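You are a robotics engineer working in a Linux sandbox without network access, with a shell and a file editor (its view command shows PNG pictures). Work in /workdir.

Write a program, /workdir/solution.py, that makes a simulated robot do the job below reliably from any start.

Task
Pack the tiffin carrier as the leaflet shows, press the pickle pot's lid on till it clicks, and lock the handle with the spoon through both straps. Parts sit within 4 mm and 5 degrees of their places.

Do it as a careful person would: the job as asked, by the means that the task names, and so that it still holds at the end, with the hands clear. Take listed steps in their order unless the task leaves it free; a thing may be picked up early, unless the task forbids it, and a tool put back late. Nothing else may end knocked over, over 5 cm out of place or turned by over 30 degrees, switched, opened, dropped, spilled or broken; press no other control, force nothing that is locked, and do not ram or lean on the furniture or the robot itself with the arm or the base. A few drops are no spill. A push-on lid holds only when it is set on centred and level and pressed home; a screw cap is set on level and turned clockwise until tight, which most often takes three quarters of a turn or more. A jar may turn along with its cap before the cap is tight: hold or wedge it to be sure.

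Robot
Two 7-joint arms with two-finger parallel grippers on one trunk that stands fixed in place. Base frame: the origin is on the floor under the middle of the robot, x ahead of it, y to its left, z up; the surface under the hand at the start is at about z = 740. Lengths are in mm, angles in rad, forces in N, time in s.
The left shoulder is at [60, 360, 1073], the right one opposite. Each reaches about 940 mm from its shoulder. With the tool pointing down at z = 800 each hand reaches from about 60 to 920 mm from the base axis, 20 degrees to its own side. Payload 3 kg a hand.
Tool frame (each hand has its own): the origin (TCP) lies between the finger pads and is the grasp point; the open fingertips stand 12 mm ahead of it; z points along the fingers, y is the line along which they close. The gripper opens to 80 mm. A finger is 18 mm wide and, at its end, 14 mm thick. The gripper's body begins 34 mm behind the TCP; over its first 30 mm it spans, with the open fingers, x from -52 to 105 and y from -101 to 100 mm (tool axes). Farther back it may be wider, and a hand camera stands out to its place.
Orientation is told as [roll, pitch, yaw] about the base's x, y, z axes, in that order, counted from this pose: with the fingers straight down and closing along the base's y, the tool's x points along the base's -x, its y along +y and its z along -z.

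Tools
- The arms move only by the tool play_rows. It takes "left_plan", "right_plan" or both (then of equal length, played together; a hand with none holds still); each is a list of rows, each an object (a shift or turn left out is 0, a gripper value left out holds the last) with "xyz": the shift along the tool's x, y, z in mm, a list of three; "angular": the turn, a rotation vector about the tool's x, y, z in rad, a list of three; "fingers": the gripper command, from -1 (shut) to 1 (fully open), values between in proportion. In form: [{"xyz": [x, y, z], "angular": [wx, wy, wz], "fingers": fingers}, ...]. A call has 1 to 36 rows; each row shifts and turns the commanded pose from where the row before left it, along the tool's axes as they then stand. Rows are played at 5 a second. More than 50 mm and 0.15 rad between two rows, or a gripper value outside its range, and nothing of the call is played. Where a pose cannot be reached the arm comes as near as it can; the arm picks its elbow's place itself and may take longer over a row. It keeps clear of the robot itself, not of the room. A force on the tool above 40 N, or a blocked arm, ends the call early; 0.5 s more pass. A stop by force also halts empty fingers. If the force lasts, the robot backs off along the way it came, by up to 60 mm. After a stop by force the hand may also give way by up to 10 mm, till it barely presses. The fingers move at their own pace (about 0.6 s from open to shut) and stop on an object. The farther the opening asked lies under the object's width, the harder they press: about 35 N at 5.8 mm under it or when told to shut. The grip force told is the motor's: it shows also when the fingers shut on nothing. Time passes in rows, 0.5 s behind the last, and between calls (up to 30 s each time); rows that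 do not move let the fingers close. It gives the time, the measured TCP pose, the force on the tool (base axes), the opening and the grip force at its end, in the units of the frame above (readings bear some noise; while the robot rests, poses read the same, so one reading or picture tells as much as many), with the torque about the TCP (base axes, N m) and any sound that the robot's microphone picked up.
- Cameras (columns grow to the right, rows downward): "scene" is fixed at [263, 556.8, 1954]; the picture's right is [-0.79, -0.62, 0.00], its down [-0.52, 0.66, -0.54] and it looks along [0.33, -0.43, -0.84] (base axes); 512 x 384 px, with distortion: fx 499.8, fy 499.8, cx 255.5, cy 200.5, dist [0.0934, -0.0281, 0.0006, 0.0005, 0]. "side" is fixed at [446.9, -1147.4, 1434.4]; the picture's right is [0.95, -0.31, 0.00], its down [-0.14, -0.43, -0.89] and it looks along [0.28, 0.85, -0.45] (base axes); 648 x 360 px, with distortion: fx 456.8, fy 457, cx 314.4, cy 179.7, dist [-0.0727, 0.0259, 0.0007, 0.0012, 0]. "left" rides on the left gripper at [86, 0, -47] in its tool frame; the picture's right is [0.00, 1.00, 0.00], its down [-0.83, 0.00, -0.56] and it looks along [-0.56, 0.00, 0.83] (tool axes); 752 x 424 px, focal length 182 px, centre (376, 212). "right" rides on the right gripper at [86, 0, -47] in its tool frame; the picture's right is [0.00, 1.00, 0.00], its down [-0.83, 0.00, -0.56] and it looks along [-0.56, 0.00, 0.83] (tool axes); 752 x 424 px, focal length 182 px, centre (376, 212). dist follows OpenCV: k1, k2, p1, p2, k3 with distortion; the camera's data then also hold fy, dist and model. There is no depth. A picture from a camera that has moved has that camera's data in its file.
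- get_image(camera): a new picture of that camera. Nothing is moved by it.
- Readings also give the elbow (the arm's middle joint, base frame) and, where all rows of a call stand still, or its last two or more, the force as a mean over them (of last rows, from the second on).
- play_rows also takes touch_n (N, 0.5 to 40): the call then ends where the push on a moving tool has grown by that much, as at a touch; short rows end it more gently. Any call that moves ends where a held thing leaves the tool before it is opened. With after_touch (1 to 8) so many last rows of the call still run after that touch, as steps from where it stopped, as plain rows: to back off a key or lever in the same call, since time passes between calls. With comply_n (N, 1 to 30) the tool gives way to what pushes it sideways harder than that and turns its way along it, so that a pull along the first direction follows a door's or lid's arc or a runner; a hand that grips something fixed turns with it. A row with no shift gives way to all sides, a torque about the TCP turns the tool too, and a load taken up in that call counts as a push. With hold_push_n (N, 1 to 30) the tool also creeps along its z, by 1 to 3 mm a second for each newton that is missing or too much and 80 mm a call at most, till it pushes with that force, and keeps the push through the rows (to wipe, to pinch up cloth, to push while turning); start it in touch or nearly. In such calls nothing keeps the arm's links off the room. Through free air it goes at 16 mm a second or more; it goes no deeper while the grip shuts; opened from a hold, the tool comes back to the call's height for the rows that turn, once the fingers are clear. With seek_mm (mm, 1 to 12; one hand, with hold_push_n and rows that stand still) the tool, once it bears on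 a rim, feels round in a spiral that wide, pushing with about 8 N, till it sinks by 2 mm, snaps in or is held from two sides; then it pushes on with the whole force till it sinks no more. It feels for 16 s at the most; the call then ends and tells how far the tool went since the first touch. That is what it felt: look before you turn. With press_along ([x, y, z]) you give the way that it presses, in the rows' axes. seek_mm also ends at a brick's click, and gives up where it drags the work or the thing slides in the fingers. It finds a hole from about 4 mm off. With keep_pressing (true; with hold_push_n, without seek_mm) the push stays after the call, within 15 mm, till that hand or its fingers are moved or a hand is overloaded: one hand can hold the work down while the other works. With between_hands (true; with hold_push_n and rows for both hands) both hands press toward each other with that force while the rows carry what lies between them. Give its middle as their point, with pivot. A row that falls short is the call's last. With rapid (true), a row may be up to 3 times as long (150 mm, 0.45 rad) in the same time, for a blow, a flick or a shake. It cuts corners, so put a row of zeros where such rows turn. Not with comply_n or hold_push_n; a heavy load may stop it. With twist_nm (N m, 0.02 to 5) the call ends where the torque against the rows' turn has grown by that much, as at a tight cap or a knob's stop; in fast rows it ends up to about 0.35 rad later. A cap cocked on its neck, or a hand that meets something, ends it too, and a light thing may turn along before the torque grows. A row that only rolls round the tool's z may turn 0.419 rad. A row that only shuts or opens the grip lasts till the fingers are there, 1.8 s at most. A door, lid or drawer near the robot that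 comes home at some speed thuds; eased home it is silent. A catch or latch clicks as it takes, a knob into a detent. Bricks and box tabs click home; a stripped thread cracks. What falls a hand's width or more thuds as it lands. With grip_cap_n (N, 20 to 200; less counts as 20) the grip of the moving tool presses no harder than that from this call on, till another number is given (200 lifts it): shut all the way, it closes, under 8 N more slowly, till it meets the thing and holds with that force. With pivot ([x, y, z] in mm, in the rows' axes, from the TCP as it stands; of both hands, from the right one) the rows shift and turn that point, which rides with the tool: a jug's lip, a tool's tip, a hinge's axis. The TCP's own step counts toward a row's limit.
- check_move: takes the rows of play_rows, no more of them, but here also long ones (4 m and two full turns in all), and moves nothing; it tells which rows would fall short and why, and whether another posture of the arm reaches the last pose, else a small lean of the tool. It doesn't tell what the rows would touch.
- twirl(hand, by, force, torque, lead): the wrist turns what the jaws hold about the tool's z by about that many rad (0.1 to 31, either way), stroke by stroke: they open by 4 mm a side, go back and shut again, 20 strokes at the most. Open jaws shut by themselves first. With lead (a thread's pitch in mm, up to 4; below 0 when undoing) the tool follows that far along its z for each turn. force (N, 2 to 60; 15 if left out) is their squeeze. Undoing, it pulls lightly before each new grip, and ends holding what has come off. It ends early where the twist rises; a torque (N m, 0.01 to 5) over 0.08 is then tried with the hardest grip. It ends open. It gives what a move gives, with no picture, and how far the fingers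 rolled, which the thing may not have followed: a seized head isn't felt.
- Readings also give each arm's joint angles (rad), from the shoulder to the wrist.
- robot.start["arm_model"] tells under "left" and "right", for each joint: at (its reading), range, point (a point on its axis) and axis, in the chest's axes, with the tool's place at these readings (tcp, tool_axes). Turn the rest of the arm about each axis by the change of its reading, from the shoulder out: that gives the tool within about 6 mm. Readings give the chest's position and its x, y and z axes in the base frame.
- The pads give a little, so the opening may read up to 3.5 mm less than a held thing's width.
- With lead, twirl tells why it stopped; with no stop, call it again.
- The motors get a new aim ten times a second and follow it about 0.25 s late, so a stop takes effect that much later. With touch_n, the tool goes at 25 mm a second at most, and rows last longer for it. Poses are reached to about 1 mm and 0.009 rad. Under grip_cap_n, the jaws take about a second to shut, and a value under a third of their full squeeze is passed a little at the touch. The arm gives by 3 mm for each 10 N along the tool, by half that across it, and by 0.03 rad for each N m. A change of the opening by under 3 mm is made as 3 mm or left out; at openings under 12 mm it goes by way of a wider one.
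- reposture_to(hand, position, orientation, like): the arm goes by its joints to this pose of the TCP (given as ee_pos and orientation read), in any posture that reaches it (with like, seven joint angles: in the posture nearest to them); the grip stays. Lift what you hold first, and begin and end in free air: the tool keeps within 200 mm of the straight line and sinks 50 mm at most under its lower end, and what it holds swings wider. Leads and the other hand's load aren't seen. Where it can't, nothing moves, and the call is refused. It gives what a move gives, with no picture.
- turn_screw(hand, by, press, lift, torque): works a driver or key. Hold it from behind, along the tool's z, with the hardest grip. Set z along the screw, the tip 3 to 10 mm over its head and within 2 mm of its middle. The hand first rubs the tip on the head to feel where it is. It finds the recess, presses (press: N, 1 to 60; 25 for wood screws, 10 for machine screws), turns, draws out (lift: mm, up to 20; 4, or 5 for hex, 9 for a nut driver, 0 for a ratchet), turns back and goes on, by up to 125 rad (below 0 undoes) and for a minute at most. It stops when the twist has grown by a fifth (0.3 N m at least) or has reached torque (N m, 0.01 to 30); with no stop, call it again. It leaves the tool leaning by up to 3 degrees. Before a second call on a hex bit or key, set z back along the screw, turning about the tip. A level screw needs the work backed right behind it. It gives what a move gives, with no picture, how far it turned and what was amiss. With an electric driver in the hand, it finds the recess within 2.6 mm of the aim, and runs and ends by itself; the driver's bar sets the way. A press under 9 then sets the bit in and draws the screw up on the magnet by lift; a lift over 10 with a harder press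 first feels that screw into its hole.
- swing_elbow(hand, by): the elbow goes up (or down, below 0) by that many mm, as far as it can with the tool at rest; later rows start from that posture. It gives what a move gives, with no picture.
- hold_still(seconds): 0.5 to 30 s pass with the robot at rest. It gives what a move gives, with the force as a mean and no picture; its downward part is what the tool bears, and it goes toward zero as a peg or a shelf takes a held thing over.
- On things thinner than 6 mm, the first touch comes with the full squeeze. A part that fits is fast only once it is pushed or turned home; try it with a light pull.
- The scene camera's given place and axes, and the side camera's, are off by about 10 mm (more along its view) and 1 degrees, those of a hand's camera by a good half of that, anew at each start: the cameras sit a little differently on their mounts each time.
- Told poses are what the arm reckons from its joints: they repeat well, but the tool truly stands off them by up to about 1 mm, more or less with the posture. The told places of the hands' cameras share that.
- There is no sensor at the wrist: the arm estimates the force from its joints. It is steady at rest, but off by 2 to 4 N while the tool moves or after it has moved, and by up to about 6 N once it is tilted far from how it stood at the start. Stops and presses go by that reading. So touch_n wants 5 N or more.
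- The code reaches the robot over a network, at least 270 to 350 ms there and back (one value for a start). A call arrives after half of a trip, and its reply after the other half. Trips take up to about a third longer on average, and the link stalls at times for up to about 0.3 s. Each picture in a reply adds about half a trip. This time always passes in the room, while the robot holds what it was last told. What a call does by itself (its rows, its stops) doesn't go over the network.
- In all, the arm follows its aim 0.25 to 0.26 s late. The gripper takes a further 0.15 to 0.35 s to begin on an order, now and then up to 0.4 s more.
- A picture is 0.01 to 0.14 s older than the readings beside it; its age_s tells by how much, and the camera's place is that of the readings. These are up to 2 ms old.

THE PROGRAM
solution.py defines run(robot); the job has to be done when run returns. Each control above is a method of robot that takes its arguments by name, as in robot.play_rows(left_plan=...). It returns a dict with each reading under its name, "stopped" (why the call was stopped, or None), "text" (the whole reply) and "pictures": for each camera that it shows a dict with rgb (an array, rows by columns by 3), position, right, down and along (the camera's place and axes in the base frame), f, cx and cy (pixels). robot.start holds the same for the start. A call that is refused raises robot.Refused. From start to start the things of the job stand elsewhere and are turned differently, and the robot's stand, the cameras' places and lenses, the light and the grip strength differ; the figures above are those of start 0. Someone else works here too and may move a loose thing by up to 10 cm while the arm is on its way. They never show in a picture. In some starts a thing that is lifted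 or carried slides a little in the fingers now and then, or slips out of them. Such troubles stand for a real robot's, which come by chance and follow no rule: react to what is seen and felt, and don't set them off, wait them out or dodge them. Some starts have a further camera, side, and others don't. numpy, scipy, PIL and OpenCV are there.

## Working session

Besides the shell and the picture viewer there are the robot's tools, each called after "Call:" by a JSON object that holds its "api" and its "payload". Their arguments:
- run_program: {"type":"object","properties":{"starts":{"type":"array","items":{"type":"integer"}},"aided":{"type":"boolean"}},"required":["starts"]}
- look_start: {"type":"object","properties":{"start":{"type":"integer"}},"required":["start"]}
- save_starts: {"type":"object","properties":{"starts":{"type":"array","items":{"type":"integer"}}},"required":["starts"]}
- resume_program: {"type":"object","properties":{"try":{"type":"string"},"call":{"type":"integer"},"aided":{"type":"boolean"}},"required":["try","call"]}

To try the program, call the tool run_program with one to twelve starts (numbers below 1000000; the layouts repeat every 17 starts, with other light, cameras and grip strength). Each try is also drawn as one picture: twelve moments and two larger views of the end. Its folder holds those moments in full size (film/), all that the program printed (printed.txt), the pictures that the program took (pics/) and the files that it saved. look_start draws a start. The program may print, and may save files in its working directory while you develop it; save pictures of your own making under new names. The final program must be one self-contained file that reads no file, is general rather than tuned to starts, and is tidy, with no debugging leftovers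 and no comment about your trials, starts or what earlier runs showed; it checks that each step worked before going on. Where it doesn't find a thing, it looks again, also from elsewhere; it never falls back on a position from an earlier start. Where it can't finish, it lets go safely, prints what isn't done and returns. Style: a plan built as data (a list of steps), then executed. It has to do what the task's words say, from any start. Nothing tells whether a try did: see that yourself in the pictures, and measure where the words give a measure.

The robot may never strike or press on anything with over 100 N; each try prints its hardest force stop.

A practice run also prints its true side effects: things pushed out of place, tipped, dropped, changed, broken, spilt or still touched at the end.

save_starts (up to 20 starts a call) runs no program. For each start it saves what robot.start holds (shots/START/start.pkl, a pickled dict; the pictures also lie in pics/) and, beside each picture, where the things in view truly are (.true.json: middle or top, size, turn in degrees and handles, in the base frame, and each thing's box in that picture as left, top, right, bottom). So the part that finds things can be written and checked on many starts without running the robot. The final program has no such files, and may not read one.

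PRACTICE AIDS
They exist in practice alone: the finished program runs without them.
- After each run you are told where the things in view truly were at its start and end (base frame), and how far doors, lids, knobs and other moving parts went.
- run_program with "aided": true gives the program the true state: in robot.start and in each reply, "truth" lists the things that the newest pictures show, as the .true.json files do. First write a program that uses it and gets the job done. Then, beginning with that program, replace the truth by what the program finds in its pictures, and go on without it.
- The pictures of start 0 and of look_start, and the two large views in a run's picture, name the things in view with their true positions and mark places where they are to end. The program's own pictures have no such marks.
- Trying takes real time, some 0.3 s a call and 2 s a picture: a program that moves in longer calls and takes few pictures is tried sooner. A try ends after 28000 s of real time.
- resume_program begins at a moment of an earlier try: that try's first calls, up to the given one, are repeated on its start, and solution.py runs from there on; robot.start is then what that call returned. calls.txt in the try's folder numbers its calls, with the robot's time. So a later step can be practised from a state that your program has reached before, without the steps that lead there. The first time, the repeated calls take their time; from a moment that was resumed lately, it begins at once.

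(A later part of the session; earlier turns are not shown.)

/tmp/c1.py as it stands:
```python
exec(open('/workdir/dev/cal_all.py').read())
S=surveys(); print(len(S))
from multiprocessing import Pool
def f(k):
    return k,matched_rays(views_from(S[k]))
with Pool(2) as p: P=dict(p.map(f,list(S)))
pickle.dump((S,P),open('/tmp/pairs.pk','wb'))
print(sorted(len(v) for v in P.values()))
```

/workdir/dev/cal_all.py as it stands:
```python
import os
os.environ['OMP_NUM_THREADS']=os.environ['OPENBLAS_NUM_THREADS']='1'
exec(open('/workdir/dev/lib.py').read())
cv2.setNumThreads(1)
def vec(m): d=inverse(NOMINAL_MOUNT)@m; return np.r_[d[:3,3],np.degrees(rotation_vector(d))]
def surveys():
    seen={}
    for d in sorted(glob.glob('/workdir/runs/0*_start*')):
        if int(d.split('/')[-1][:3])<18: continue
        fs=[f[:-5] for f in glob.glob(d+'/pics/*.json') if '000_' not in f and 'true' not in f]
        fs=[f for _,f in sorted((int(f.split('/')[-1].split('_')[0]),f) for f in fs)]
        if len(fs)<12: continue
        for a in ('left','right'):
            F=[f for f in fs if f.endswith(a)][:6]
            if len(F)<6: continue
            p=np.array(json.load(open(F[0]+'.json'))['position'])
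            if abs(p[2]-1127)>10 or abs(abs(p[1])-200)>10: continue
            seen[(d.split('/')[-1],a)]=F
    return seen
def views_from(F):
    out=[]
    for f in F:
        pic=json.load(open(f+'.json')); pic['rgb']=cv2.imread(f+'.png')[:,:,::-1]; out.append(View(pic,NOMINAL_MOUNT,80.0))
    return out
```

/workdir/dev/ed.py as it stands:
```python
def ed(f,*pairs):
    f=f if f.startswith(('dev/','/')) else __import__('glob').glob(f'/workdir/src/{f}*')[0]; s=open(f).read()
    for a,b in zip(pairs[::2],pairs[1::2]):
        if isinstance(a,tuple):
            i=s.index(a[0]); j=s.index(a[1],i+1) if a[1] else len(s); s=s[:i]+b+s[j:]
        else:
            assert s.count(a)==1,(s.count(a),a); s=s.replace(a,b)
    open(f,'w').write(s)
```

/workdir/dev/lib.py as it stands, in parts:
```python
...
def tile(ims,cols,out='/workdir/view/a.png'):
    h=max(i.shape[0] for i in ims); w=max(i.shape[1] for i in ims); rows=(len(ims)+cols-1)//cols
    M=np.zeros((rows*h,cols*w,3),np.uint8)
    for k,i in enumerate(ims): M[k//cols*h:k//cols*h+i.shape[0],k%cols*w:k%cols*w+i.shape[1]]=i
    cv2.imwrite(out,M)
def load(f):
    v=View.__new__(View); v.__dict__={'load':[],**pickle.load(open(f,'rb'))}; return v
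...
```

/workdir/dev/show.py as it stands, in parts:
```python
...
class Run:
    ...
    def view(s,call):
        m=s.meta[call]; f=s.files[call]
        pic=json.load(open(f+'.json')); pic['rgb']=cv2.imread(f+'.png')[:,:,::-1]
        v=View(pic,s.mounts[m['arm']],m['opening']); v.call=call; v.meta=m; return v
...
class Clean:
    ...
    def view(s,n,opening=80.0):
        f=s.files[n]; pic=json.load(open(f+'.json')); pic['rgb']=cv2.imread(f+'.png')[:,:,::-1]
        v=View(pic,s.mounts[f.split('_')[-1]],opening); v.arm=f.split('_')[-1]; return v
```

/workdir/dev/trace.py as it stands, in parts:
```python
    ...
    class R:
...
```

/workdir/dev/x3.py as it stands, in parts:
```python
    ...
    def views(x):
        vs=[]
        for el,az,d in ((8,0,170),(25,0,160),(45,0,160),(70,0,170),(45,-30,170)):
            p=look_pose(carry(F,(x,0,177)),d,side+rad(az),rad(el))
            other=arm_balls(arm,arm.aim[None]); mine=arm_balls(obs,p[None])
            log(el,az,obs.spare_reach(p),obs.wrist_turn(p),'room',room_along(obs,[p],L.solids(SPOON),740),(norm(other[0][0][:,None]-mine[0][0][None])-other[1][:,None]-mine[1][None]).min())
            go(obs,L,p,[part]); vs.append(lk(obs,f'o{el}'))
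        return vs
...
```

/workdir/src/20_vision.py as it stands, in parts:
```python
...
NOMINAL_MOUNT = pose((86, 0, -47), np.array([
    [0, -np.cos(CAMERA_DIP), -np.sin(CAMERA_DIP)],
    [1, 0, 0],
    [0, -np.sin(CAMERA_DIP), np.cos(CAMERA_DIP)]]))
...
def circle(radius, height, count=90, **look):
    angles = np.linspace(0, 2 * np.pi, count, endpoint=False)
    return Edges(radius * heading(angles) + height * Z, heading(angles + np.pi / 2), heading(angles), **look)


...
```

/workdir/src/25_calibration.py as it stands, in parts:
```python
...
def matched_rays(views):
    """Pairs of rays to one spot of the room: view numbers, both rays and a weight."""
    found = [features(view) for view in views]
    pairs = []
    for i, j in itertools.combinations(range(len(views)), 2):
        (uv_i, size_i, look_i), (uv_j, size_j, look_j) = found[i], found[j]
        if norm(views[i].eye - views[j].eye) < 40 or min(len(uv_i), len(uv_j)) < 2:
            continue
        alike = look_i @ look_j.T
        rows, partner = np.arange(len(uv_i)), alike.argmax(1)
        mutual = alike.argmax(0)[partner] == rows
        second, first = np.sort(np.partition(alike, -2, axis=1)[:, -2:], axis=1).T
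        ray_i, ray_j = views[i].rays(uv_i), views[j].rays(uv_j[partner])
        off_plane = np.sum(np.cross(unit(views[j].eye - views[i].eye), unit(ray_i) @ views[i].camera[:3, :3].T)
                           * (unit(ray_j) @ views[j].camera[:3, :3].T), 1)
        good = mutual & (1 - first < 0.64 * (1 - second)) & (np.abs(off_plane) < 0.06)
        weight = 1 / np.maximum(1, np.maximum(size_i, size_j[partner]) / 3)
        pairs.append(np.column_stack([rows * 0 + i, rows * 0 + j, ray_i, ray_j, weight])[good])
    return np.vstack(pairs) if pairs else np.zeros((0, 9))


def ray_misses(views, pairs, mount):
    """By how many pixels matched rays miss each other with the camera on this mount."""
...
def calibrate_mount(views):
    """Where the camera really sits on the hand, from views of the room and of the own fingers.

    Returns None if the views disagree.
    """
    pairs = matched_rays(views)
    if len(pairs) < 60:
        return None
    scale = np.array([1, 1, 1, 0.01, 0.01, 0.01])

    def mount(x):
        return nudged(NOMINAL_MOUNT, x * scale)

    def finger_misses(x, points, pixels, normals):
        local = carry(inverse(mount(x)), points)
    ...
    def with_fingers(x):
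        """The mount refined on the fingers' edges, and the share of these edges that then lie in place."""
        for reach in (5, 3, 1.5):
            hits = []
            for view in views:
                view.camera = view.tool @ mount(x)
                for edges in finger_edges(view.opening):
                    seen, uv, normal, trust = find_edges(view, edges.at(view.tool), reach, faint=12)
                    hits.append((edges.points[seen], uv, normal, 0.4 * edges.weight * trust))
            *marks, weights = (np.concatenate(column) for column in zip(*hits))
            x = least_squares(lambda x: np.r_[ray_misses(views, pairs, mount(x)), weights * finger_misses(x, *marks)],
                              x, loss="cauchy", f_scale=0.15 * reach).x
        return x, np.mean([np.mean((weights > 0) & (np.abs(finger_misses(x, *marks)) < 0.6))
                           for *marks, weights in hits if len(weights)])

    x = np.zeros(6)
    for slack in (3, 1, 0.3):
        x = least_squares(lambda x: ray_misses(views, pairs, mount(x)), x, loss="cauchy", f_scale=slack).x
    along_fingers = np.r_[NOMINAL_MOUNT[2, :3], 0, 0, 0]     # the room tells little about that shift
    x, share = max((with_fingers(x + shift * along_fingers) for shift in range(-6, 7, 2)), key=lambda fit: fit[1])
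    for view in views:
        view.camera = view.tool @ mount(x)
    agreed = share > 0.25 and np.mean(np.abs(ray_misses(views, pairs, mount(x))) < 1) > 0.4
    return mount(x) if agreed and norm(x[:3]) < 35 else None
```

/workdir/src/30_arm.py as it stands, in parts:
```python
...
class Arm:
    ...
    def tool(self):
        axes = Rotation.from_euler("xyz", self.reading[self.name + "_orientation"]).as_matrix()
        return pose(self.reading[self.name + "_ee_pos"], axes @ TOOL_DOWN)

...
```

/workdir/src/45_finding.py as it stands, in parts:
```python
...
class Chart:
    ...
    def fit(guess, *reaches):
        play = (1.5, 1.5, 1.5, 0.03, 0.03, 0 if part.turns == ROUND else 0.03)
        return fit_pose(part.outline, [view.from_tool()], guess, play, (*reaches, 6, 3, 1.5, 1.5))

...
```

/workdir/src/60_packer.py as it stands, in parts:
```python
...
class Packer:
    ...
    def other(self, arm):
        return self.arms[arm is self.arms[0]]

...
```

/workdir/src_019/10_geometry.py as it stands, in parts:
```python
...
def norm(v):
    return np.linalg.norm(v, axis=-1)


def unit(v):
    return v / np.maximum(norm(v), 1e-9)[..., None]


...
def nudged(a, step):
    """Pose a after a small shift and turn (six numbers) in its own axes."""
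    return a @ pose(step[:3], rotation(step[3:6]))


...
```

```bash
cd /workdir; cat > /tmp/c2.py <<'EOF'
exec(open('/workdir/dev/cal_all.py').read())
np.set_printoptions(precision=2,sign=' ',floatmode='fixed')
S,P=pickle.load(open('/tmp/pairs.pk','rb'))
src=open('/workdir/src/25_calibration.py').read()
src=src.replace("    pairs = matched_rays(views)\n","    pairs = PAIRS\n").replace("    along_fingers =","    global X0; X0=x\n    along_fingers =").replace("    return mount(x) if agreed and norm(x[:3]) < 35 else None","    return X0,x,share,np.mean(np.abs(ray_misses(views, pairs, mount(x))) < 1)")
exec(src)
from multiprocessing import Pool
def f(k):
    global PAIRS
    PAIRS=P[k]; t=time.time()
    return k,calibrate_mount(views_from(S[k]))+(time.time()-t,)
with Pool(2) as p: R=dict(p.map(f,list(S)))
pickle.dump(R,open('/tmp/res0.pk','wb'))
for k,r in sorted(R.items(),key=lambda kr:kr[1][2])[:30]: print(k,len(P[k]),r[0],r[1],round(r[2],2),round(r[3],2),round(r[4],1))
X=np.array([r[1] for r in R.values()]); print(X.mean(0),X.std(0),np.abs(X).max(0))
D=np.array([r[1]-r[0] for r in R.values()]); print(D.mean(0),D.std(0),np.abs(D).max(0))
print(np.percentile([r[2] for r in R.values()],[0,1,5,25,50,75,100]))
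EOF
time python3 /tmp/c2.py
```

```text
('039_start82', 'right') 259 [-2.47  1.17 -6.50  1.22  0.48 -0.48] [-2.07 -4.04 -2.05  0.21  0.55 -0.30] 0.28 0.76 1.0
('019_start14', 'right') 312 [  2.29   6.01 -11.68   1.33   0.72   1.15] [ 1.93  3.39 -7.58  0.91  0.79  1.36] 0.36 0.83 1.0
('039_start84', 'left') 876 [-3.82  1.05  3.27 -0.04 -0.01 -0.09] [-3.94  0.44  4.38 -0.04 -0.02  0.09] 0.43 0.86 1.0
('037_start66', 'right') 425 [-3.39 -4.23  5.08 -0.32  0.72 -0.51] [-3.34 -3.33  3.24 -0.27  0.69 -0.43] 0.45 0.77 0.9
('018_start1', 'left') 978 [-4.76  0.38  3.85 -0.50 -0.05  1.74] [-4.64  0.42  4.51 -0.43 -0.10  1.79] 0.45 0.86 1.0
('037_start68', 'right') 556 [-9.44 -4.11  1.72 -0.18 -0.03  0.64] [-9.22 -4.17  0.41 -0.24 -0.08  0.64] 0.46 0.81 1.0
('031_start51', 'right') 432 [ 2.19 -3.68  2.14  0.70 -0.81 -0.21] [ 1.04 -3.25  1.95  0.92 -0.58 -0.38] 0.47 0.77 1.0
('027_start41', 'left') 735 [-3.60 -6.00 12.64  0.06 -0.88  0.85] [-3.39 -6.63 12.78 -0.12 -0.94  0.79] 0.47 0.86 0.9
('027_start41', 'right') 731 [ 0.60 -3.05  0.37  0.41  0.36 -0.50] [ 0.84 -3.68 -0.54  0.25  0.29 -0.57] 0.48 0.85 1.0
('020_start24', 'right') 925 [ 1.35  0.24 -6.64 -0.25  0.10 -0.19] [ 1.03 -0.55 -5.90 -0.31  0.16 -0.28] 0.48 0.86 1.0
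('033_start57', 'left') 1032 [-1.31 -3.87  2.59 -0.18 -0.39 -0.06] [-1.78 -4.11  0.56 -0.49 -0.24 -0.20] 0.48 0.9 1.0
('020_start15', 'left') 958 [-4.36 -0.79  6.92  0.57  0.36  0.30] [-4.49 -1.14  6.06  0.42  0.41  0.25] 0.48 0.86 1.0
('037_start74', 'right') 598 [  7.21  -7.99 -16.61   0.09   0.69   0.78] [  7.86  -8.71 -14.03   0.10   0.62   0.69] 0.49 0.8 1.0
('019_start19', 'left') 1091 [-4.95 -4.60  1.15 -0.45  0.25 -0.68] [-4.87 -4.98  0.48 -0.54  0.24 -0.62] 0.49 0.86 1.1
('039_start78', 'right') 509 [-0.47 -7.46 -4.08  0.22  1.02  1.04] [-0.47 -8.06 -2.81  0.23  1.04  0.90] 0.5 0.8 1.0
('031_start45', 'right') 331 [ 2.88 -3.76  4.37  0.58  0.99  0.32] [ 3.29 -3.66  3.89  0.51  1.01  0.36] 0.5 0.74 1.0
('020_start29', 'left') 632 [-4.76 -4.80 -1.86  0.26 -0.49 -0.29] [-4.72 -4.59 -2.20  0.23 -0.48 -0.46] 0.5 0.86 1.0
('019_start9', 'left') 1032 [ 3.02 -3.61 -0.94  0.40 -0.41 -0.50] [ 2.90 -3.73 -0.20  0.43 -0.40 -0.46] 0.5 0.87 1.0
('019_start15', 'left') 947 [-4.55 -0.77  6.80  0.55  0.46  0.06] [-4.69 -1.15  6.09  0.42  0.50  0.08] 0.5 0.86 1.0
('027_start33', 'left') 793 [ 1.71 -3.69  0.10  0.55  0.09  0.50] [ 1.85 -3.94  0.02  0.51  0.06  0.53] 0.5 0.84 1.0
('037_start63', 'right') 752 [ 2.46  4.53  2.98 -0.72 -0.73 -0.42] [ 3.14  4.19  1.17 -0.82 -0.88 -0.44] 0.5 0.84 1.0
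('033_start50', 'left') 769 [-0.58 -5.48  1.81  0.38  1.60  0.54] [-0.70 -6.02  1.27  0.23  1.64  0.51] 0.5 0.87 1.0
('031_start48', 'left') 1166 [ 1.03  1.49  4.20  0.20  0.29  0.28] [ 1.38  1.02  4.55  0.16  0.21  0.34] 0.5 0.89 1.1
('027_start40', 'left') 758 [-2.66 -3.52  5.92 -0.47  0.11 -0.11] [-2.68 -3.96  6.11 -0.56  0.12 -0.09] 0.51 0.89 1.0
('031_start44', 'right') 627 [ 1.74 -6.16 -4.89 -1.03  0.04 -0.23] [ 1.65 -6.19 -5.09 -1.04  0.05 -0.21] 0.51 0.82 0.9
('031_start50', 'left') 753 [-0.49 -5.20  2.06  0.40  1.54  0.70] [-0.59 -6.08  1.33  0.16  1.61  0.62] 0.51 0.87 1.1
('019_start16', 'right') 433 [-6.46 -5.27 -0.11 -0.27  0.35 -0.58] [-6.21 -4.62 -0.14 -0.12  0.33 -0.64] 0.51 0.78 1.0
('020_start27', 'left') 686 [ 6.76  1.31  6.90  0.45 -0.04  0.26] [ 6.92  2.65  6.67  0.75 -0.09  0.21] 0.51 0.87 0.9
('037_start65', 'right') 514 [ 0.49  2.10 -2.66  0.41  0.19  1.75] [ 0.84  2.46 -3.28  0.42  0.12  1.79] 0.51 0.79 0.9
('020_start18', 'right') 590 [ 4.49  1.53  3.63 -0.49 -0.35 -0.21] [ 4.50  1.59  3.49 -0.49 -0.35 -0.18] 0.51 0.83 0.9
[ 0.02 -0.71  0.07 -0.05  0.07  0.07] [ 3.40  3.63  6.75  0.56  0.65  0.62] [  9.22   9.66  18.43   1.76   1.64   1.79]
[ 0.03 -0.23  0.07 -0.04 -0.00  0.02] [ 0.43  0.82  1.00  0.20  0.09  0.11] [ 2.36  5.22  4.45  1.31  0.55  0.57]
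[ 0.28  0.42  0.48  0.52  0.54  0.57  0.63]
real	1m33.061s
user	2m54.713s
sys	0m2.037s
```

```bash
cd /workdir; cat > /tmp/c3.py <<'EOF'
exec(open('/workdir/dev/cal_all.py').read())
np.set_printoptions(precision=2,sign=' ',floatmode='fixed')
S,P=pickle.load(open('/tmp/pairs.pk','rb')); R0=pickle.load(open('/tmp/res0.pk','rb'))
src=open('/workdir/src/25_calibration.py').read()
i=src.index("    along_fingers ="); j=src.index("    for view in views:\n        view.camera = view.tool @ mount(x)\n    agreed")
src=src[:i]+'''    global X0; X0=x; H=[]
    for step in (6, 4, 2):
        x, share = max((with_fingers(x + (0, down, ahead, 0, 0, 0)) for down, ahead in itertools.product((0, -step, step), repeat=2)), key=lambda fit: fit[1])
        H.append((x,share))
'''+src[j:]
src=src.replace("    pairs = matched_rays(views)\n","    pairs = PAIRS\n").replace("    return mount(x) if agreed and norm(x[:3]) < 35 else None","    return X0,x,share,np.mean(np.abs(ray_misses(views, pairs, mount(x))) < 1),H")
exec(src)
from multiprocessing import Pool
def f(k):
    global PAIRS
    PAIRS=P[k]; t=time.time()
    return k,calibrate_mount(views_from(S[k]))+(time.time()-t,)
with Pool(2) as p: R=dict(p.map(f,list(S)))
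pickle.dump(R,open('/tmp/res1.pk','wb'))
for k,r in sorted(R.items(),key=lambda kr:-np.abs(kr[1][1]-R0[kr[0]][1]).max())[:14]: print(k,len(P[k]),R0[k][1],round(R0[k][2],2),r[1],[round(h[1],2) for h in r[4]],round(r[3],2),round(r[-1],1))
print(np.percentile([r[2] for r in R.values()],[0,1,5,25,50,75,100]))
EOF
time python3 /tmp/c3.py
```

```text
('019_start14', 'right') 312 [ 1.93  3.39 -7.58  0.91  0.79  1.36] 0.36 [ -0.67   2.31 -12.57   0.75   1.14   1.13] [np.float64(0.59), np.float64(0.64), np.float64(0.65)] 0.83 3.2
('039_start82', 'right') 259 [-2.07 -4.04 -2.05  0.21  0.55 -0.30] 0.28 [ 0.29 -8.57 -3.19 -0.46  0.17 -1.05] [np.float64(0.28), np.float64(0.39), np.float64(0.43)] 0.78 3.0
('037_start71', 'right') 188 [ 2.88 -2.10 13.26  0.50  0.17  0.38] 0.59 [ 3.07 -1.82 12.55  0.30  0.10  0.56] [np.float64(0.58), np.float64(0.57), np.float64(0.58)] 0.72 2.7
('027_start32', 'right') 331 [-3.84  6.53  5.25 -0.18 -0.09  0.63] 0.51 [-3.80  6.68  4.81 -0.20 -0.11  0.66] [np.float64(0.51), np.float64(0.52), np.float64(0.51)] 0.81 2.9
('031_start49', 'left') 485 [ 1.86  6.51  3.70 -0.53  1.49  0.00] 0.55 [ 1.89  6.67  3.39 -0.50  1.48  0.04] [np.float64(0.55), np.float64(0.55), np.float64(0.55)] 0.87 3.1
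('020_start21', 'left') 441 [ 5.50 -4.33 14.28 -1.23  0.28  0.46] 0.54 [ 5.46 -4.25 14.05 -1.26  0.29  0.44] [np.float64(0.54), np.float64(0.54), np.float64(0.52)] 0.89 2.8
('031_start53', 'right') 463 [  6.03  -0.68 -13.28   1.29  -0.80   0.54] 0.57 [  6.01  -0.76 -13.04   1.29  -0.79   0.52] [np.float64(0.57), np.float64(0.58), np.float64(0.57)] 0.83 3.1
('039_start76', 'right') 559 [-6.45  0.51  1.55  0.35 -0.97  0.20] 0.53 [-6.44  0.58  1.36  0.36 -0.98  0.20] [np.float64(0.53), np.float64(0.53), np.float64(0.53)] 0.85 3.3
('018_start8', 'right') 483 [-0.19 -6.76  3.35  0.37 -0.50 -0.82] 0.52 [-0.17 -6.69  3.20  0.36 -0.51 -0.82] [np.float64(0.51), np.float64(0.52), np.float64(0.54)] 0.83 3.1
('020_start29', 'right') 482 [ 1.09 -5.33 -6.27 -0.17 -0.04  0.58] 0.54 [ 1.07 -5.28 -6.41 -0.16 -0.03  0.56] [np.float64(0.54), np.float64(0.54), np.float64(0.54)] 0.89 3.0
('020_start8', 'right') 463 [-0.18 -6.75  3.30  0.33 -0.50 -0.81] 0.53 [-0.18 -6.70  3.16  0.34 -0.50 -0.82] [np.float64(0.51), np.float64(0.52), np.float64(0.54)] 0.85 2.9
('033_start54', 'left') 571 [ 1.22 -3.11  7.44  0.52  0.61  1.07] 0.59 [ 1.25 -3.16  7.55  0.53  0.60  1.08] [np.float64(0.59), np.float64(0.59), np.float64(0.58)] 0.88 3.1
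('033_start55', 'right') 429 [ 4.93 -0.18 -9.76  0.24  0.44 -1.02] 0.53 [ 4.94 -0.15 -9.86  0.24  0.44 -1.01] [np.float64(0.52), np.float64(0.53), np.float64(0.53)] 0.75 3.0
('018_start5', 'left') 295 [ 6.01 -6.99  9.23 -0.37  0.27 -0.77] 0.52 [ 6.07 -7.00  9.32 -0.31  0.24 -0.71] [np.float64(0.52), np.float64(0.52), np.float64(0.53)] 0.78 3.2
[ 0.43  0.44  0.48  0.52  0.54  0.57  0.65]
real	5m2.837s
user	9m39.768s
sys	0m1.890s
```

```bash
cd /workdir; cat > /tmp/c4.py <<'EOF'
exec(open('/workdir/dev/cal_all.py').read())
np.set_printoptions(precision=2,sign=' ',floatmode='fixed')
S,P=pickle.load(open('/tmp/pairs.pk','rb')); R=pickle.load(open('/tmp/res1.pk','rb'))
scale = np.array([1, 1, 1, 0.01, 0.01, 0.01])
mount=lambda x: nudged(NOMINAL_MOUNT,x*scale)
for k in [('039_start82','right'),('040_start82','right'),('019_start14','right'),('037_start71','right'),('039_start82','left')]:
    V=views_from(S[k]); pairs=P[k]
    print(k,len(pairs),'ray',R[k][0],'fin',R[k][1],R[k][2])
    import collections; print(dict(collections.Counter(map(tuple,pairs[:,:2].astype(int).tolist()))))
    for x0 in (np.zeros(6),R[k][1],R[('040_start82','right')][1]):
        x=x0
        for slack in (3,1,.3):
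            r=least_squares(lambda x: ray_misses(V,pairs,mount(x)),x,loss='cauchy',f_scale=slack); x=r.x
        print('  ',x,round(r.cost,2),'sd',np.sqrt(np.diag(np.linalg.inv(r.jac.T@r.jac)))*.3)
V=views_from(S[('039_start82','right')]); pairs=P[('039_start82','right')]
ims=[]
for n,v in enumerate(V):
    im=np.ascontiguousarray(v.rgb[:,:,::-1])
    for p in pairs:
        for a,c in((0,2),(1,5)):
            if p[a]==n:
                uv=p[c:c+2]/p[c+2]*v.focal+v.centre; cv2.circle(im,tuple(uv.round().astype(int).tolist()),2,(0,255,0),-1)
    ims.append(im)
tile(ims,2)
EOF
time python3 /tmp/c4.py
```

```text
('039_start82', 'right') 259 ray [-2.47  1.17 -6.50  1.22  0.48 -0.48] fin [ 0.29 -8.57 -3.19 -0.46  0.17 -1.05] 0.4337606837606838
{(0, 1): 14, (0, 2): 47, (0, 3): 18, (0, 4): 35, (0, 5): 6, (1, 2): 10, (1, 3): 7, (1, 4): 7, (1, 5): 43, (2, 3): 32, (2, 4): 8, (2, 5): 19, (3, 4): 3, (3, 5): 9, (4, 5): 1}
   [-2.47  1.17 -6.50  1.22  0.48 -0.48] 19.43 sd [ 0.31  0.39  0.81  0.11  0.10  0.13]
   [-2.47  1.17 -6.50  1.22  0.48 -0.48] 19.43 sd [ 0.31  0.39  0.81  0.11  0.10  0.13]
   [-2.47  1.17 -6.50  1.22  0.48 -0.48] 19.43 sd [ 0.31  0.39  0.81  0.11  0.10  0.13]
('040_start82', 'right') 245 ray [ 1.00 -6.67 -6.30 -0.48 -0.13 -1.03] fin [ 0.57 -6.92 -5.94 -0.57 -0.01 -0.94] 0.5361676721970839
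{(0, 1): 8, (0, 2): 32, (0, 3): 24, (0, 4): 40, (0, 5): 5, (1, 2): 12, (1, 3): 8, (1, 4): 9, (1, 5): 40, (2, 3): 24, (2, 4): 6, (2, 5): 15, (3, 4): 5, (3, 5): 11, (4, 5): 6}
   [ 1.00 -6.67 -6.30 -0.48 -0.13 -1.03] 14.23 sd [ 0.56  0.58  0.66  0.13  0.12  0.10]
   [ 1.00 -6.67 -6.30 -0.48 -0.13 -1.03] 14.23 sd [ 0.56  0.58  0.66  0.13  0.12  0.10]
   [ 1.00 -6.67 -6.30 -0.48 -0.13 -1.03] 14.23 sd [ 0.56  0.58  0.66  0.13  0.12  0.10]
('019_start14', 'right') 312 ray [  2.29   6.01 -11.68   1.33   0.72   1.15] fin [ -0.67   2.31 -12.57   0.75   1.14   1.13] 0.6454657814951932
{(0, 1): 10, (0, 2): 49, (0, 3): 26, (0, 4): 46, (0, 5): 12, (1, 2): 13, (1, 3): 8, (1, 4): 6, (1, 5): 48, (2, 3): 38, (2, 4): 13, (2, 5): 14, (3, 4): 9, (3, 5): 15, (4, 5): 5}
   [  2.29   6.01 -11.68   1.33   0.72   1.15] 18.55 sd [ 0.45  0.54  0.69  0.13  0.08  0.11]
   [  2.29   6.01 -11.68   1.33   0.72   1.15] 18.55 sd [ 0.45  0.54  0.69  0.13  0.08  0.11]
   [  2.29   6.01 -11.68   1.33   0.72   1.15] 18.55 sd [ 0.45  0.54  0.69  0.13  0.08  0.11]
('037_start71', 'right') 188 ray [ 2.81 -1.60 12.30  0.45  0.15  0.51] fin [ 3.07 -1.82 12.55  0.30  0.10  0.56] 0.5770223730517848
{(0, 1): 6, (0, 2): 32, (0, 3): 5, (0, 4): 32, (0, 5): 6, (1, 2): 7, (1, 3): 10, (1, 4): 3, (1, 5): 24, (2, 3): 17, (2, 4): 9, (2, 5): 20, (3, 4): 6, (3, 5): 8, (4, 5): 3}
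   [ 2.81 -1.60 12.30  0.45  0.15  0.51] 16.32 sd [ 0.38  0.68  0.75  0.18  0.06  0.15]
   [ 2.81 -1.60 12.30  0.45  0.15  0.51] 16.32 sd [ 0.38  0.68  0.75  0.18  0.06  0.15]
   [ 2.81 -1.60 12.30  0.45  0.15  0.51] 16.32 sd [ 0.38  0.68  0.75  0.18  0.06  0.15]
('039_start82', 'left') 570 ray [-4.59  0.51  6.44 -0.81  0.48  0.45] fin [-4.39  0.53  6.97 -0.82  0.46  0.31] 0.5132232963115315
{(0, 1): 32, (0, 2): 70, (0, 3): 47, (0, 4): 59, (0, 5): 40, (1, 2): 21, (1, 3): 25, (1, 4): 16, (1, 5): 75, (2, 3): 50, (2, 4): 15, (2, 5): 40, (3, 4): 23, (3, 5): 46, (4, 5): 11}
   [-4.59  0.51  6.44 -0.81  0.48  0.45] 25.9 sd [ 0.19  0.30  0.38  0.08  0.06  0.12]
   [-4.59  0.51  6.44 -0.81  0.48  0.45] 25.9 sd [ 0.19  0.30  0.38  0.08  0.06  0.12]
   [-4.59  0.51  6.44 -0.81  0.48  0.45] 25.9 sd [ 0.19  0.30  0.38  0.08  0.06  0.12]
real	0m1.836s
user	0m1.655s
sys	0m0.097s
```

View /workdir/view/a.png

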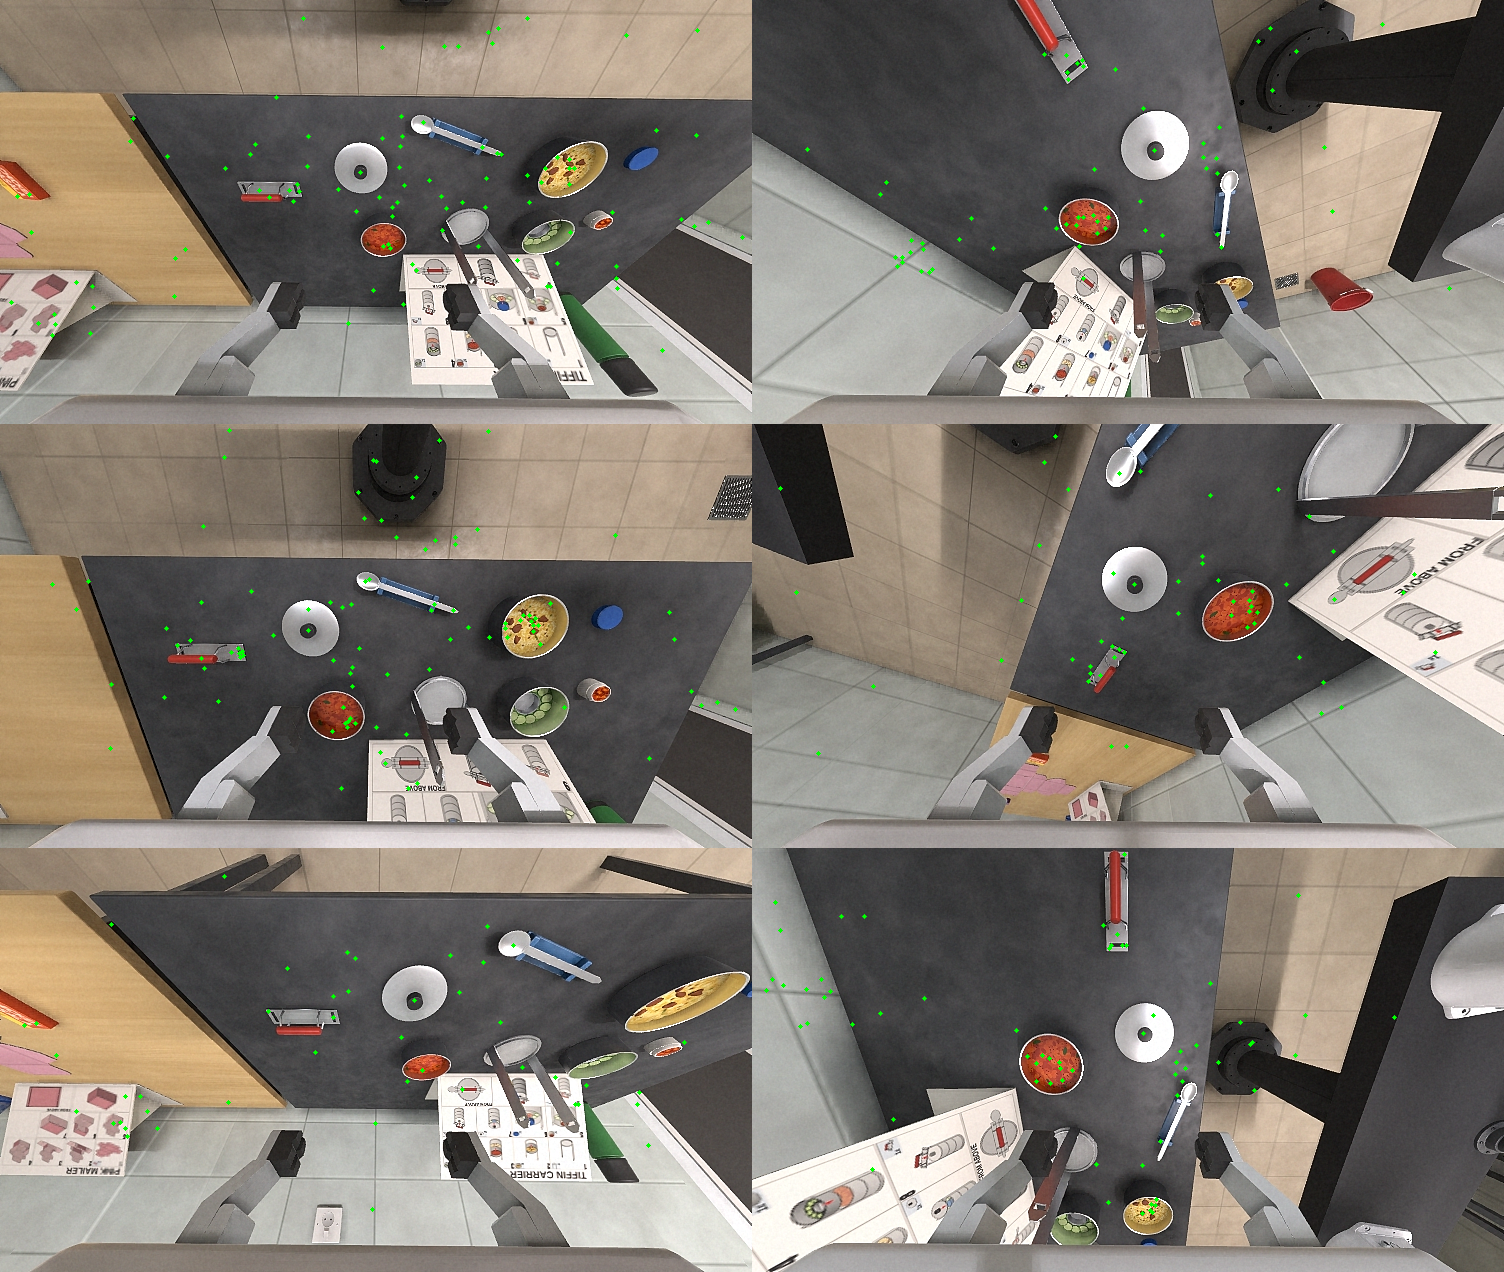

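```bash
cd /workdir; cat > /tmp/c5.py <<'EOF'
exec(open('/workdir/dev/cal_all.py').read())
np.set_printoptions(precision=2,sign=' ',floatmode='fixed')
S,P=pickle.load(open('/tmp/pairs.pk','rb')); R=pickle.load(open('/tmp/res1.pk','rb'))
scale = np.array([1, 1, 1, 0.01, 0.01, 0.01])
mount=lambda x: nudged(NOMINAL_MOUNT,x*scale)
for k,t in [(('039_start82','right'),('040_start82','right')),(('040_start82','right'),)*2,(('019_start14','right'),)*2]:
    V=views_from(S[k]); pairs=P[k]; m=ray_misses(V,pairs,mount(R[t][1]))
    print(k)
    for f in S[k]: j=json.load(open(f+'.json')); print('  ',f[-12:],{a:j[a] for a in j if a in('position','age_s','along')})
    for i,j in itertools.combinations(range(6),2):
        s=(pairs[:,0]==i)&(pairs[:,1]==j)
        if s.sum(): print('   ',i,j,s.sum(),'med %.2f'%np.median(m[s]),'mad %.2f'%np.median(np.abs(m[s]-np.median(m[s]))))
EOF
python3 /tmp/c5.py; sed -n 1,200p src/30_arm.py | grep -n "def look" -A22; head -20 runs/039_start82/calls.txt | cut -c1-200; sed -n 14,34p runs/039_start82/calls.txt | cut -c1-150
```

```text
('039_start82', 'right')
   cs/020_right {'position': [515.0, -200.1, 1127.9], 'along': [0.562, 0.0007, -0.8272], 'age_s': 0.036}
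   cs/023_right {'position': [656.1, -324.9, 1066.9], 'along': [0.2835, 0.4884, -0.8252], 'age_s': 0.025}
   cs/025_right {'position': [585.5, -100.1, 1103.6], 'along': [0.2412, -0.0027, -0.9704], 'age_s': 0.045}
   cs/028_right {'position': [596.2, -156.4, 1066.9], 'along': [0.2896, -0.4834, -0.8262], 'age_s': 0.045}
   cs/030_right {'position': [463.1, -298.8, 1035.2], 'along': [0.8106, -0.0054, -0.5856], 'age_s': 0.048}
   cs/033_right {'position': [690.1, -264.1, 1103.4], 'along': [-0.0019, 0.2439, -0.9698], 'age_s': 0.028}
    0 1 14 med -0.01 mad 0.23
    0 2 47 med -0.00 mad 0.25
    0 3 18 med 0.11 mad 0.11
    0 4 35 med -0.11 mad 0.26
    0 5 6 med 1.34 mad 1.08
    1 2 10 med 0.17 mad 0.38
    1 3 7 med 0.16 mad 0.49
    1 4 7 med -0.08 mad 0.16
    1 5 43 med -0.04 mad 0.18
    2 3 32 med -0.02 mad 0.29
    2 4 8 med -0.14 mad 0.21
    2 5 19 med 0.04 mad 0.23
    3 4 3 med 0.09 mad 0.59
    3 5 9 med 0.04 mad 2.64
    4 5 1 med -0.13 mad 0.00
('040_start82', 'right')
   cs/020_right {'position': [514.3, -201.7, 1128.1], 'along': [0.5624, 0.0008, -0.8269], 'age_s': 0.023}
   cs/023_right {'position': [657.4, -323.5, 1066.2], 'along': [0.28, 0.488, -0.8268], 'age_s': 0.042}
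   cs/025_right {'position': [585.4, -99.5, 1103.8], 'along': [0.2474, 0.0014, -0.9689], 'age_s': 0.042}
   cs/028_right {'position': [597.1, -156.2, 1066.7], 'along': [0.2785, -0.4881, -0.8272], 'age_s': 0.055}
   cs/030_right {'position': [463.2, -299.6, 1034.7], 'along': [0.8123, -0.0014, -0.5833], 'age_s': 0.056}
   cs/033_right {'position': [689.1, -263.8, 1103.6], 'along': [0.0016, 0.2409, -0.9705], 'age_s': 0.055}
    0 1 8 med 0.08 mad 0.23
    0 2 32 med 0.01 mad 0.19
    0 3 24 med -0.00 mad 0.18
    0 4 40 med -0.00 mad 0.21
    0 5 5 med -0.04 mad 0.13
    1 2 12 med -0.23 mad 0.21
    1 3 8 med 0.11 mad 0.55
    1 4 9 med -0.07 mad 0.06
    1 5 40 med 0.01 mad 0.21
    2 3 24 med 0.00 mad 0.14
    2 4 6 med -0.03 mad 0.45
    2 5 15 med 0.02 mad 0.15
    3 4 5 med 0.22 mad 0.08
    3 5 11 med 0.28 mad 0.44
    4 5 6 med -0.10 mad 0.03
('019_start14', 'right')
   cs/020_right {'position': [513.5, -200.3, 1128.5], 'along': [0.5615, 0.0011, -0.8275], 'age_s': 0.037}
   cs/023_right {'position': [657.3, -322.8, 1067.2], 'along': [0.2825, 0.4838, -0.8283], 'age_s': 0.045}
   cs/025_right {'position': [585.0, -101.1, 1103.1], 'along': [0.2458, 0.0068, -0.9693], 'age_s': 0.028}
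   cs/028_right {'position': [595.9, -155.3, 1067.4], 'along': [0.2878, -0.488, -0.824], 'age_s': 0.027}
   cs/030_right {'position': [462.9, -299.5, 1035.6], 'along': [0.81, -0.0056, -0.5864], 'age_s': 0.026}
   cs/033_right {'position': [690.3, -264.1, 1102.7], 'along': [-0.0046, 0.2475, -0.9689], 'age_s': 0.045}
    0 1 10 med 0.16 mad 0.15
    0 2 49 med -0.07 mad 0.16
    0 3 26 med 0.07 mad 0.14
    0 4 46 med 0.02 mad 0.38
    0 5 12 med 0.05 mad 0.44
    1 2 13 med -0.07 mad 0.34
    1 3 8 med 0.23 mad 0.17
    1 4 6 med 0.06 mad 0.02
    1 5 48 med -0.10 mad 0.18
    2 3 38 med 0.00 mad 0.15
    2 4 13 med -0.00 mad 0.27
    2 5 14 med -0.26 mad 0.29
    3 4 9 med -0.06 mad 0.36
    3 5 15 med -0.09 mad 0.40
    4 5 5 med -0.09 mad 0.09
131:    def look(self):
132-        """A new view.  Its camera's place tells the tool's pose best, so moves go on from that."""
133-        reply = self.robot.get_image(camera=self.name)
134-        self.sounds += reply.get("heard") or ""
135-        view = View(reply["pictures"][self.name], self.mount, self.opening)
136-        self.aim = view.tool
137-        return view
138-
139-    # What the arm does.
140-
141-    def play(self, poses, opening=None, **options):
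142-        """Go through these poses, one a row.  Returns why the arm stopped early, or None."""
143-        poses = [step for a, b in zip([self.aim] + poses, poses) for step in in_rows(a, b)]
144-        for first in range(0, len(poses), 36):
145-            rows = []
146-            for target in poses[first:first + 36]:
147-                step = inverse(self.aim) @ target
148-                rows.append({"xyz": step[:3, 3].tolist(), "angular": rotation_vector(step).tolist()})
149-                self.aim = target
150-            if opening is not None and first == 0:
151-                rows[0]["fingers"] = float(np.clip(opening / 40 - 1, -1, 1))
152-            try:
153-                self.reading = self.robot.play_rows(**{self.name + "_plan": rows}, **options)
1 2.3 s play_rows
2 3.9 s play_rows
3 4.3 s get_image
4 7.1 s play_rows
5 7.5 s get_image
6 10.5 s play_rows
7 10.8 s get_image
8 13.9 s play_rows
9 14.2 s get_image
10 17.5 s play_rows
11 17.8 s get_image
12 21.7 s play_rows
13 22.1 s get_image
14 27.6 s play_rows
15 30.1 s play_rows
16 30.5 s get_image
17 33.3 s play_rows
18 33.6 s get_image
19 36.7 s play_rows
20 37.0 s get_image
14 27.6 s play_rows
15 30.1 s play_rows
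16 30.5 s get_image
17 33.3 s play_rows
18 33.6 s get_image
19 36.7 s play_rows
20 37.0 s get_image
21 40.1 s play_rows
22 40.4 s get_image
23 43.5 s play_rows
24 43.8 s get_image
25 47.6 s play_rows
26 48.0 s get_image
27 79.8 s play_rows
28 82.9 s play_rows
29 83.2 s get_image
30 85.1 s play_rows
31 85.4 s get_image
32 88.5 s play_rows
33 88.9 s get_image
34 90.8 s play_rows
```

```bash
cd /workdir; cat > /tmp/c6.py <<'EOF'
exec(open('/workdir/dev/cal_all.py').read())
np.set_printoptions(precision=2,sign=' ',floatmode='fixed')
S,P=pickle.load(open('/tmp/pairs.pk','rb')); R=pickle.load(open('/tmp/res1.pk','rb'))
scale = np.array([1, 1, 1, 0.01, 0.01, 0.01])
mount=lambda x: nudged(NOMINAL_MOUNT,x*scale)
def depths(V,pairs,m):
    C=np.array([v.tool@m for v in V]); one,other=C[pairs[:,0].astype(int)],C[pairs[:,1].astype(int)]
    a=unit(np.einsum("nij,nj->ni", one[:, :3, :3], pairs[:, 2:5])); b=unit(np.einsum("nij,nj->ni", other[:, :3, :3], pairs[:, 5:8])); base=other[:,:3,3]-one[:,:3,3]
    n=np.cross(a,b); return np.sum(np.cross(base,b)*n,1)/np.sum(n*n,1),np.sum(np.cross(base,a)*n,1)/np.sum(n*n,1)
for k,t in [(('039_start82','right'),('040_start82','right')),(('019_start14','right'),)*2]:
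    V=views_from(S[k]); pairs=P[k]; xt=R[t][1]; m=ray_misses(V,pairs,mount(xt)); mw=ray_misses(V,pairs,mount(R[k][0]))
    print(k,'cost true',np.sum(np.log1p((m/.3)**2))*.045,'wrong',np.sum(np.log1p((mw/.3)**2))*.045)
    r=least_squares(lambda x: ray_misses(V,pairs,mount(x)),xt,loss='cauchy',f_scale=.3); print(r.x,r.cost)
    d1,d2=depths(V,pairs,mount(xt))
    for n in np.argsort(-np.abs(m-mw))[:12]: print(pairs[n,:2],pairs[n,2:4]*182+(376,212),pairs[n,5:7]*182+(376,212),'%.2f %.2f'%(m[n],mw[n]),'depth %.0f %.0f'%(d1[n],d2[n]))
    print(np.percentile(np.minimum(d1,d2),[0,2,5,10,25,50,75,95]))
EOF
python3 /tmp/c6.py
```

```text
('039_start82', 'right') cost true 17.782757329100967 wrong 19.43163001259367
[ 0.30 -4.71 -5.71 -0.03  0.02 -0.94] 17.066961374409985
[ 2.00  3.00] [ 111.77  260.40] [ 29.75  65.14] 47.28 0.05 depth 61 -7
[ 2.00  3.00] [ 165.02  273.00] [ 249.96  236.55] 12.84 -25.80 depth 49 -18
[ 0.00  5.00] [ 444.13   46.54] [ 29.74  82.36] 17.76 0.13 depth -90 -208
[ 2.00  3.00] [  53.62  160.19] [  45.07  168.45] 52.08 37.16 depth 77 20
[ 1.00  5.00] [  56.71  149.72] [ 24.55  55.29] 24.76 18.05 depth -899 -894
[ 3.00  4.00] [  67.77  329.06] [ 372.51  361.42] 19.92 26.20 depth 171 64
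[ 0.00  5.00] [ 277.01   98.23] [ 641.54  169.74] -1.58 2.72 depth 163 217
[ 3.00  5.00] [ 338.39  242.84] [ 458.53  135.59] -10.90 -7.24 depth 203 192
[ 2.00  3.00] [ 396.16  113.59] [ 316.66   66.38] -6.08 -2.74 depth -296 -330
[ 3.00  5.00] [ 682.52  228.91] [ 120.72  321.23] 22.68 20.30 depth 478 451
[ 0.00  2.00] [ 741.43  237.22] [ 734.95  284.91] -23.62 -25.92 depth 569 452
[ 0.00  1.00] [ 625.98   36.03] [ 696.66  287.99] -10.86 -8.57 depth 219 347
[-899.00 -177.73  156.23  325.86  361.71  414.58  618.48 1216.20]
('019_start14', 'right') cost true 18.041519327340882 wrong 18.545002503076645
[  0.99   3.21 -12.51   0.81   0.86   1.19] 17.770558471020745
[ 2.00  3.00] [  50.07  166.19] [ 571.98  281.17] -28.07 -0.10 depth 58 -11
[ 2.00  3.00] [  96.79  205.14] [  41.24  341.40] 12.12 -8.08 depth 66 5
[ 0.00  3.00] [ 412.80  251.36] [ 601.50  100.71] 19.34 21.70 depth -54 -167
[ 1.00  3.00] [ 732.47  345.74] [ 166.91  260.50] 17.89 16.03 depth 161 48
[ 2.00  3.00] [ 134.04  341.23] [ 360.11  308.17] 3.96 2.12 depth -97 -156
[ 4.00  5.00] [ 374.43  328.28] [ 518.83   38.73] -10.83 -9.00 depth 184 105
[ 2.00  3.00] [ 729.73  282.23] [ 558.27   15.00] 1.41 -0.36 depth -105 -96
[ 1.00  5.00] [ 593.43  231.65] [ 543.07  184.10] -2.54 -0.85 depth 95 114
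[ 2.00  5.00] [ 271.64   10.24] [ 527.63  106.33] -1.39 0.10 depth 1392 1406
[ 3.00  5.00] [ 170.64   79.71] [ 555.23   41.55] -21.99 -20.51 depth -1004 -960
[ 2.00  5.00] [ 210.81   33.91] [ 518.83   38.73] -0.09 1.35 depth 1508 1480
[ 3.00  5.00] [ 574.04  282.99] [  31.04  174.34] -0.69 0.68 depth 732 652
[-1004.22  -365.86   108.37   346.02   383.89   449.50   653.73  1195.89]
```

```bash
cd /workdir; python3 - <<'EOF'
exec(open('dev/ed.py').read())
ed('25',('        off_plane = np.sum(np.cross(unit(views[j]','        weight = 1 /'),
'''        a, b = unit(ray_i) @ views[i].camera[:3, :3].T, unit(ray_j) @ views[j].camera[:3, :3].T
        base, across = views[j].eye - views[i].eye, np.cross(a, b)
        meet_ahead = np.all([np.sum(np.cross(base, ray) * across, 1) > 200 * norm(across) ** 2 for ray in (a, b)], 0)
        good = mutual & (1 - first < 0.64 * (1 - second)) & (np.abs(across @ unit(base)) < 0.06) & meet_ahead
''')
EOF
sed -n 28,50p src/25_calibration.py; cp /tmp/pairs.pk /tmp/pairs_old.pk; cp /tmp/res0.pk /tmp/res_old.pk; python3 /tmp/c1.py | cut -c1-200; python3 /tmp/c2.py | (head -8; tail -3)
```

```text
def matched_rays(views):
    """Pairs of rays to one spot of the room: view numbers, both rays and a weight."""
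    found = [features(view) for view in views]
    pairs = []
    for i, j in itertools.combinations(range(len(views)), 2):
        (uv_i, size_i, look_i), (uv_j, size_j, look_j) = found[i], found[j]
        if norm(views[i].eye - views[j].eye) < 40 or min(len(uv_i), len(uv_j)) < 2:
            continue
        alike = look_i @ look_j.T
        rows, partner = np.arange(len(uv_i)), alike.argmax(1)
        mutual = alike.argmax(0)[partner] == rows
        second, first = np.sort(np.partition(alike, -2, axis=1)[:, -2:], axis=1).T
        ray_i, ray_j = views[i].rays(uv_i), views[j].rays(uv_j[partner])
        a, b = unit(ray_i) @ views[i].camera[:3, :3].T, unit(ray_j) @ views[j].camera[:3, :3].T
        base, across = views[j].eye - views[i].eye, np.cross(a, b)
        meet_ahead = np.all([np.sum(np.cross(base, ray) * across, 1) > 200 * norm(across) ** 2 for ray in (a, b)], 0)
        good = mutual & (1 - first < 0.64 * (1 - second)) & (np.abs(across @ unit(base)) < 0.06) & meet_ahead
        weight = 1 / np.maximum(1, np.maximum(size_i, size_j[partner]) / 3)
        pairs.append(np.column_stack([rows * 0 + i, rows * 0 + j, ray_i, ray_j, weight])[good])
    return np.vstack(pairs) if pairs else np.zeros((0, 9))

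186
[179, 222, 226, 229, 234, 244, 246, 250, 260, 269, 277, 294, 306, 307, 307, 309, 311, 312, 319, 323, 324, 325, 332, 334, 334, 343, 346, 349, 351, 355, 355, 361, 374, 377, 384, 390, 391, 400, 408, 408,
('039_start84', 'left') 841 [-3.90  0.91  3.32 -0.07  0.00 -0.08] [-3.95  0.44  4.36 -0.04 -0.02  0.09] 0.43 0.89 1.0
('037_start66', 'right') 400 [-3.67 -4.00  5.08 -0.30  0.76 -0.48] [-3.36 -3.34  3.24 -0.27  0.70 -0.43] 0.45 0.8 0.9
('037_start68', 'right') 540 [-9.21 -3.95  1.62 -0.18 -0.06  0.63] [-9.22 -4.18  0.41 -0.25 -0.07  0.63] 0.45 0.83 0.9
('018_start1', 'left') 944 [-4.79  0.53  3.89 -0.46 -0.05  1.74] [-4.64  0.43  4.51 -0.42 -0.10  1.79] 0.46 0.89 1.0
('031_start51', 'right') 418 [ 1.52 -2.79  2.28  0.85 -0.68 -0.19] [ 1.06 -3.25  1.95  0.92 -0.59 -0.36] 0.47 0.79 0.9
('027_start41', 'left') 713 [-3.61 -6.05 12.65  0.05 -0.88  0.85] [-3.39 -6.64 12.79 -0.12 -0.94  0.79] 0.47 0.88 0.9
('020_start24', 'right') 900 [ 1.35  0.22 -6.67 -0.25  0.10 -0.21] [ 1.02 -0.55 -5.90 -0.31  0.16 -0.28] 0.48 0.89 0.9
('027_start41', 'right') 702 [ 0.80 -3.18  0.38  0.37  0.31 -0.50] [ 0.86 -3.72 -0.48  0.23  0.28 -0.55] 0.48 0.88 1.0
```

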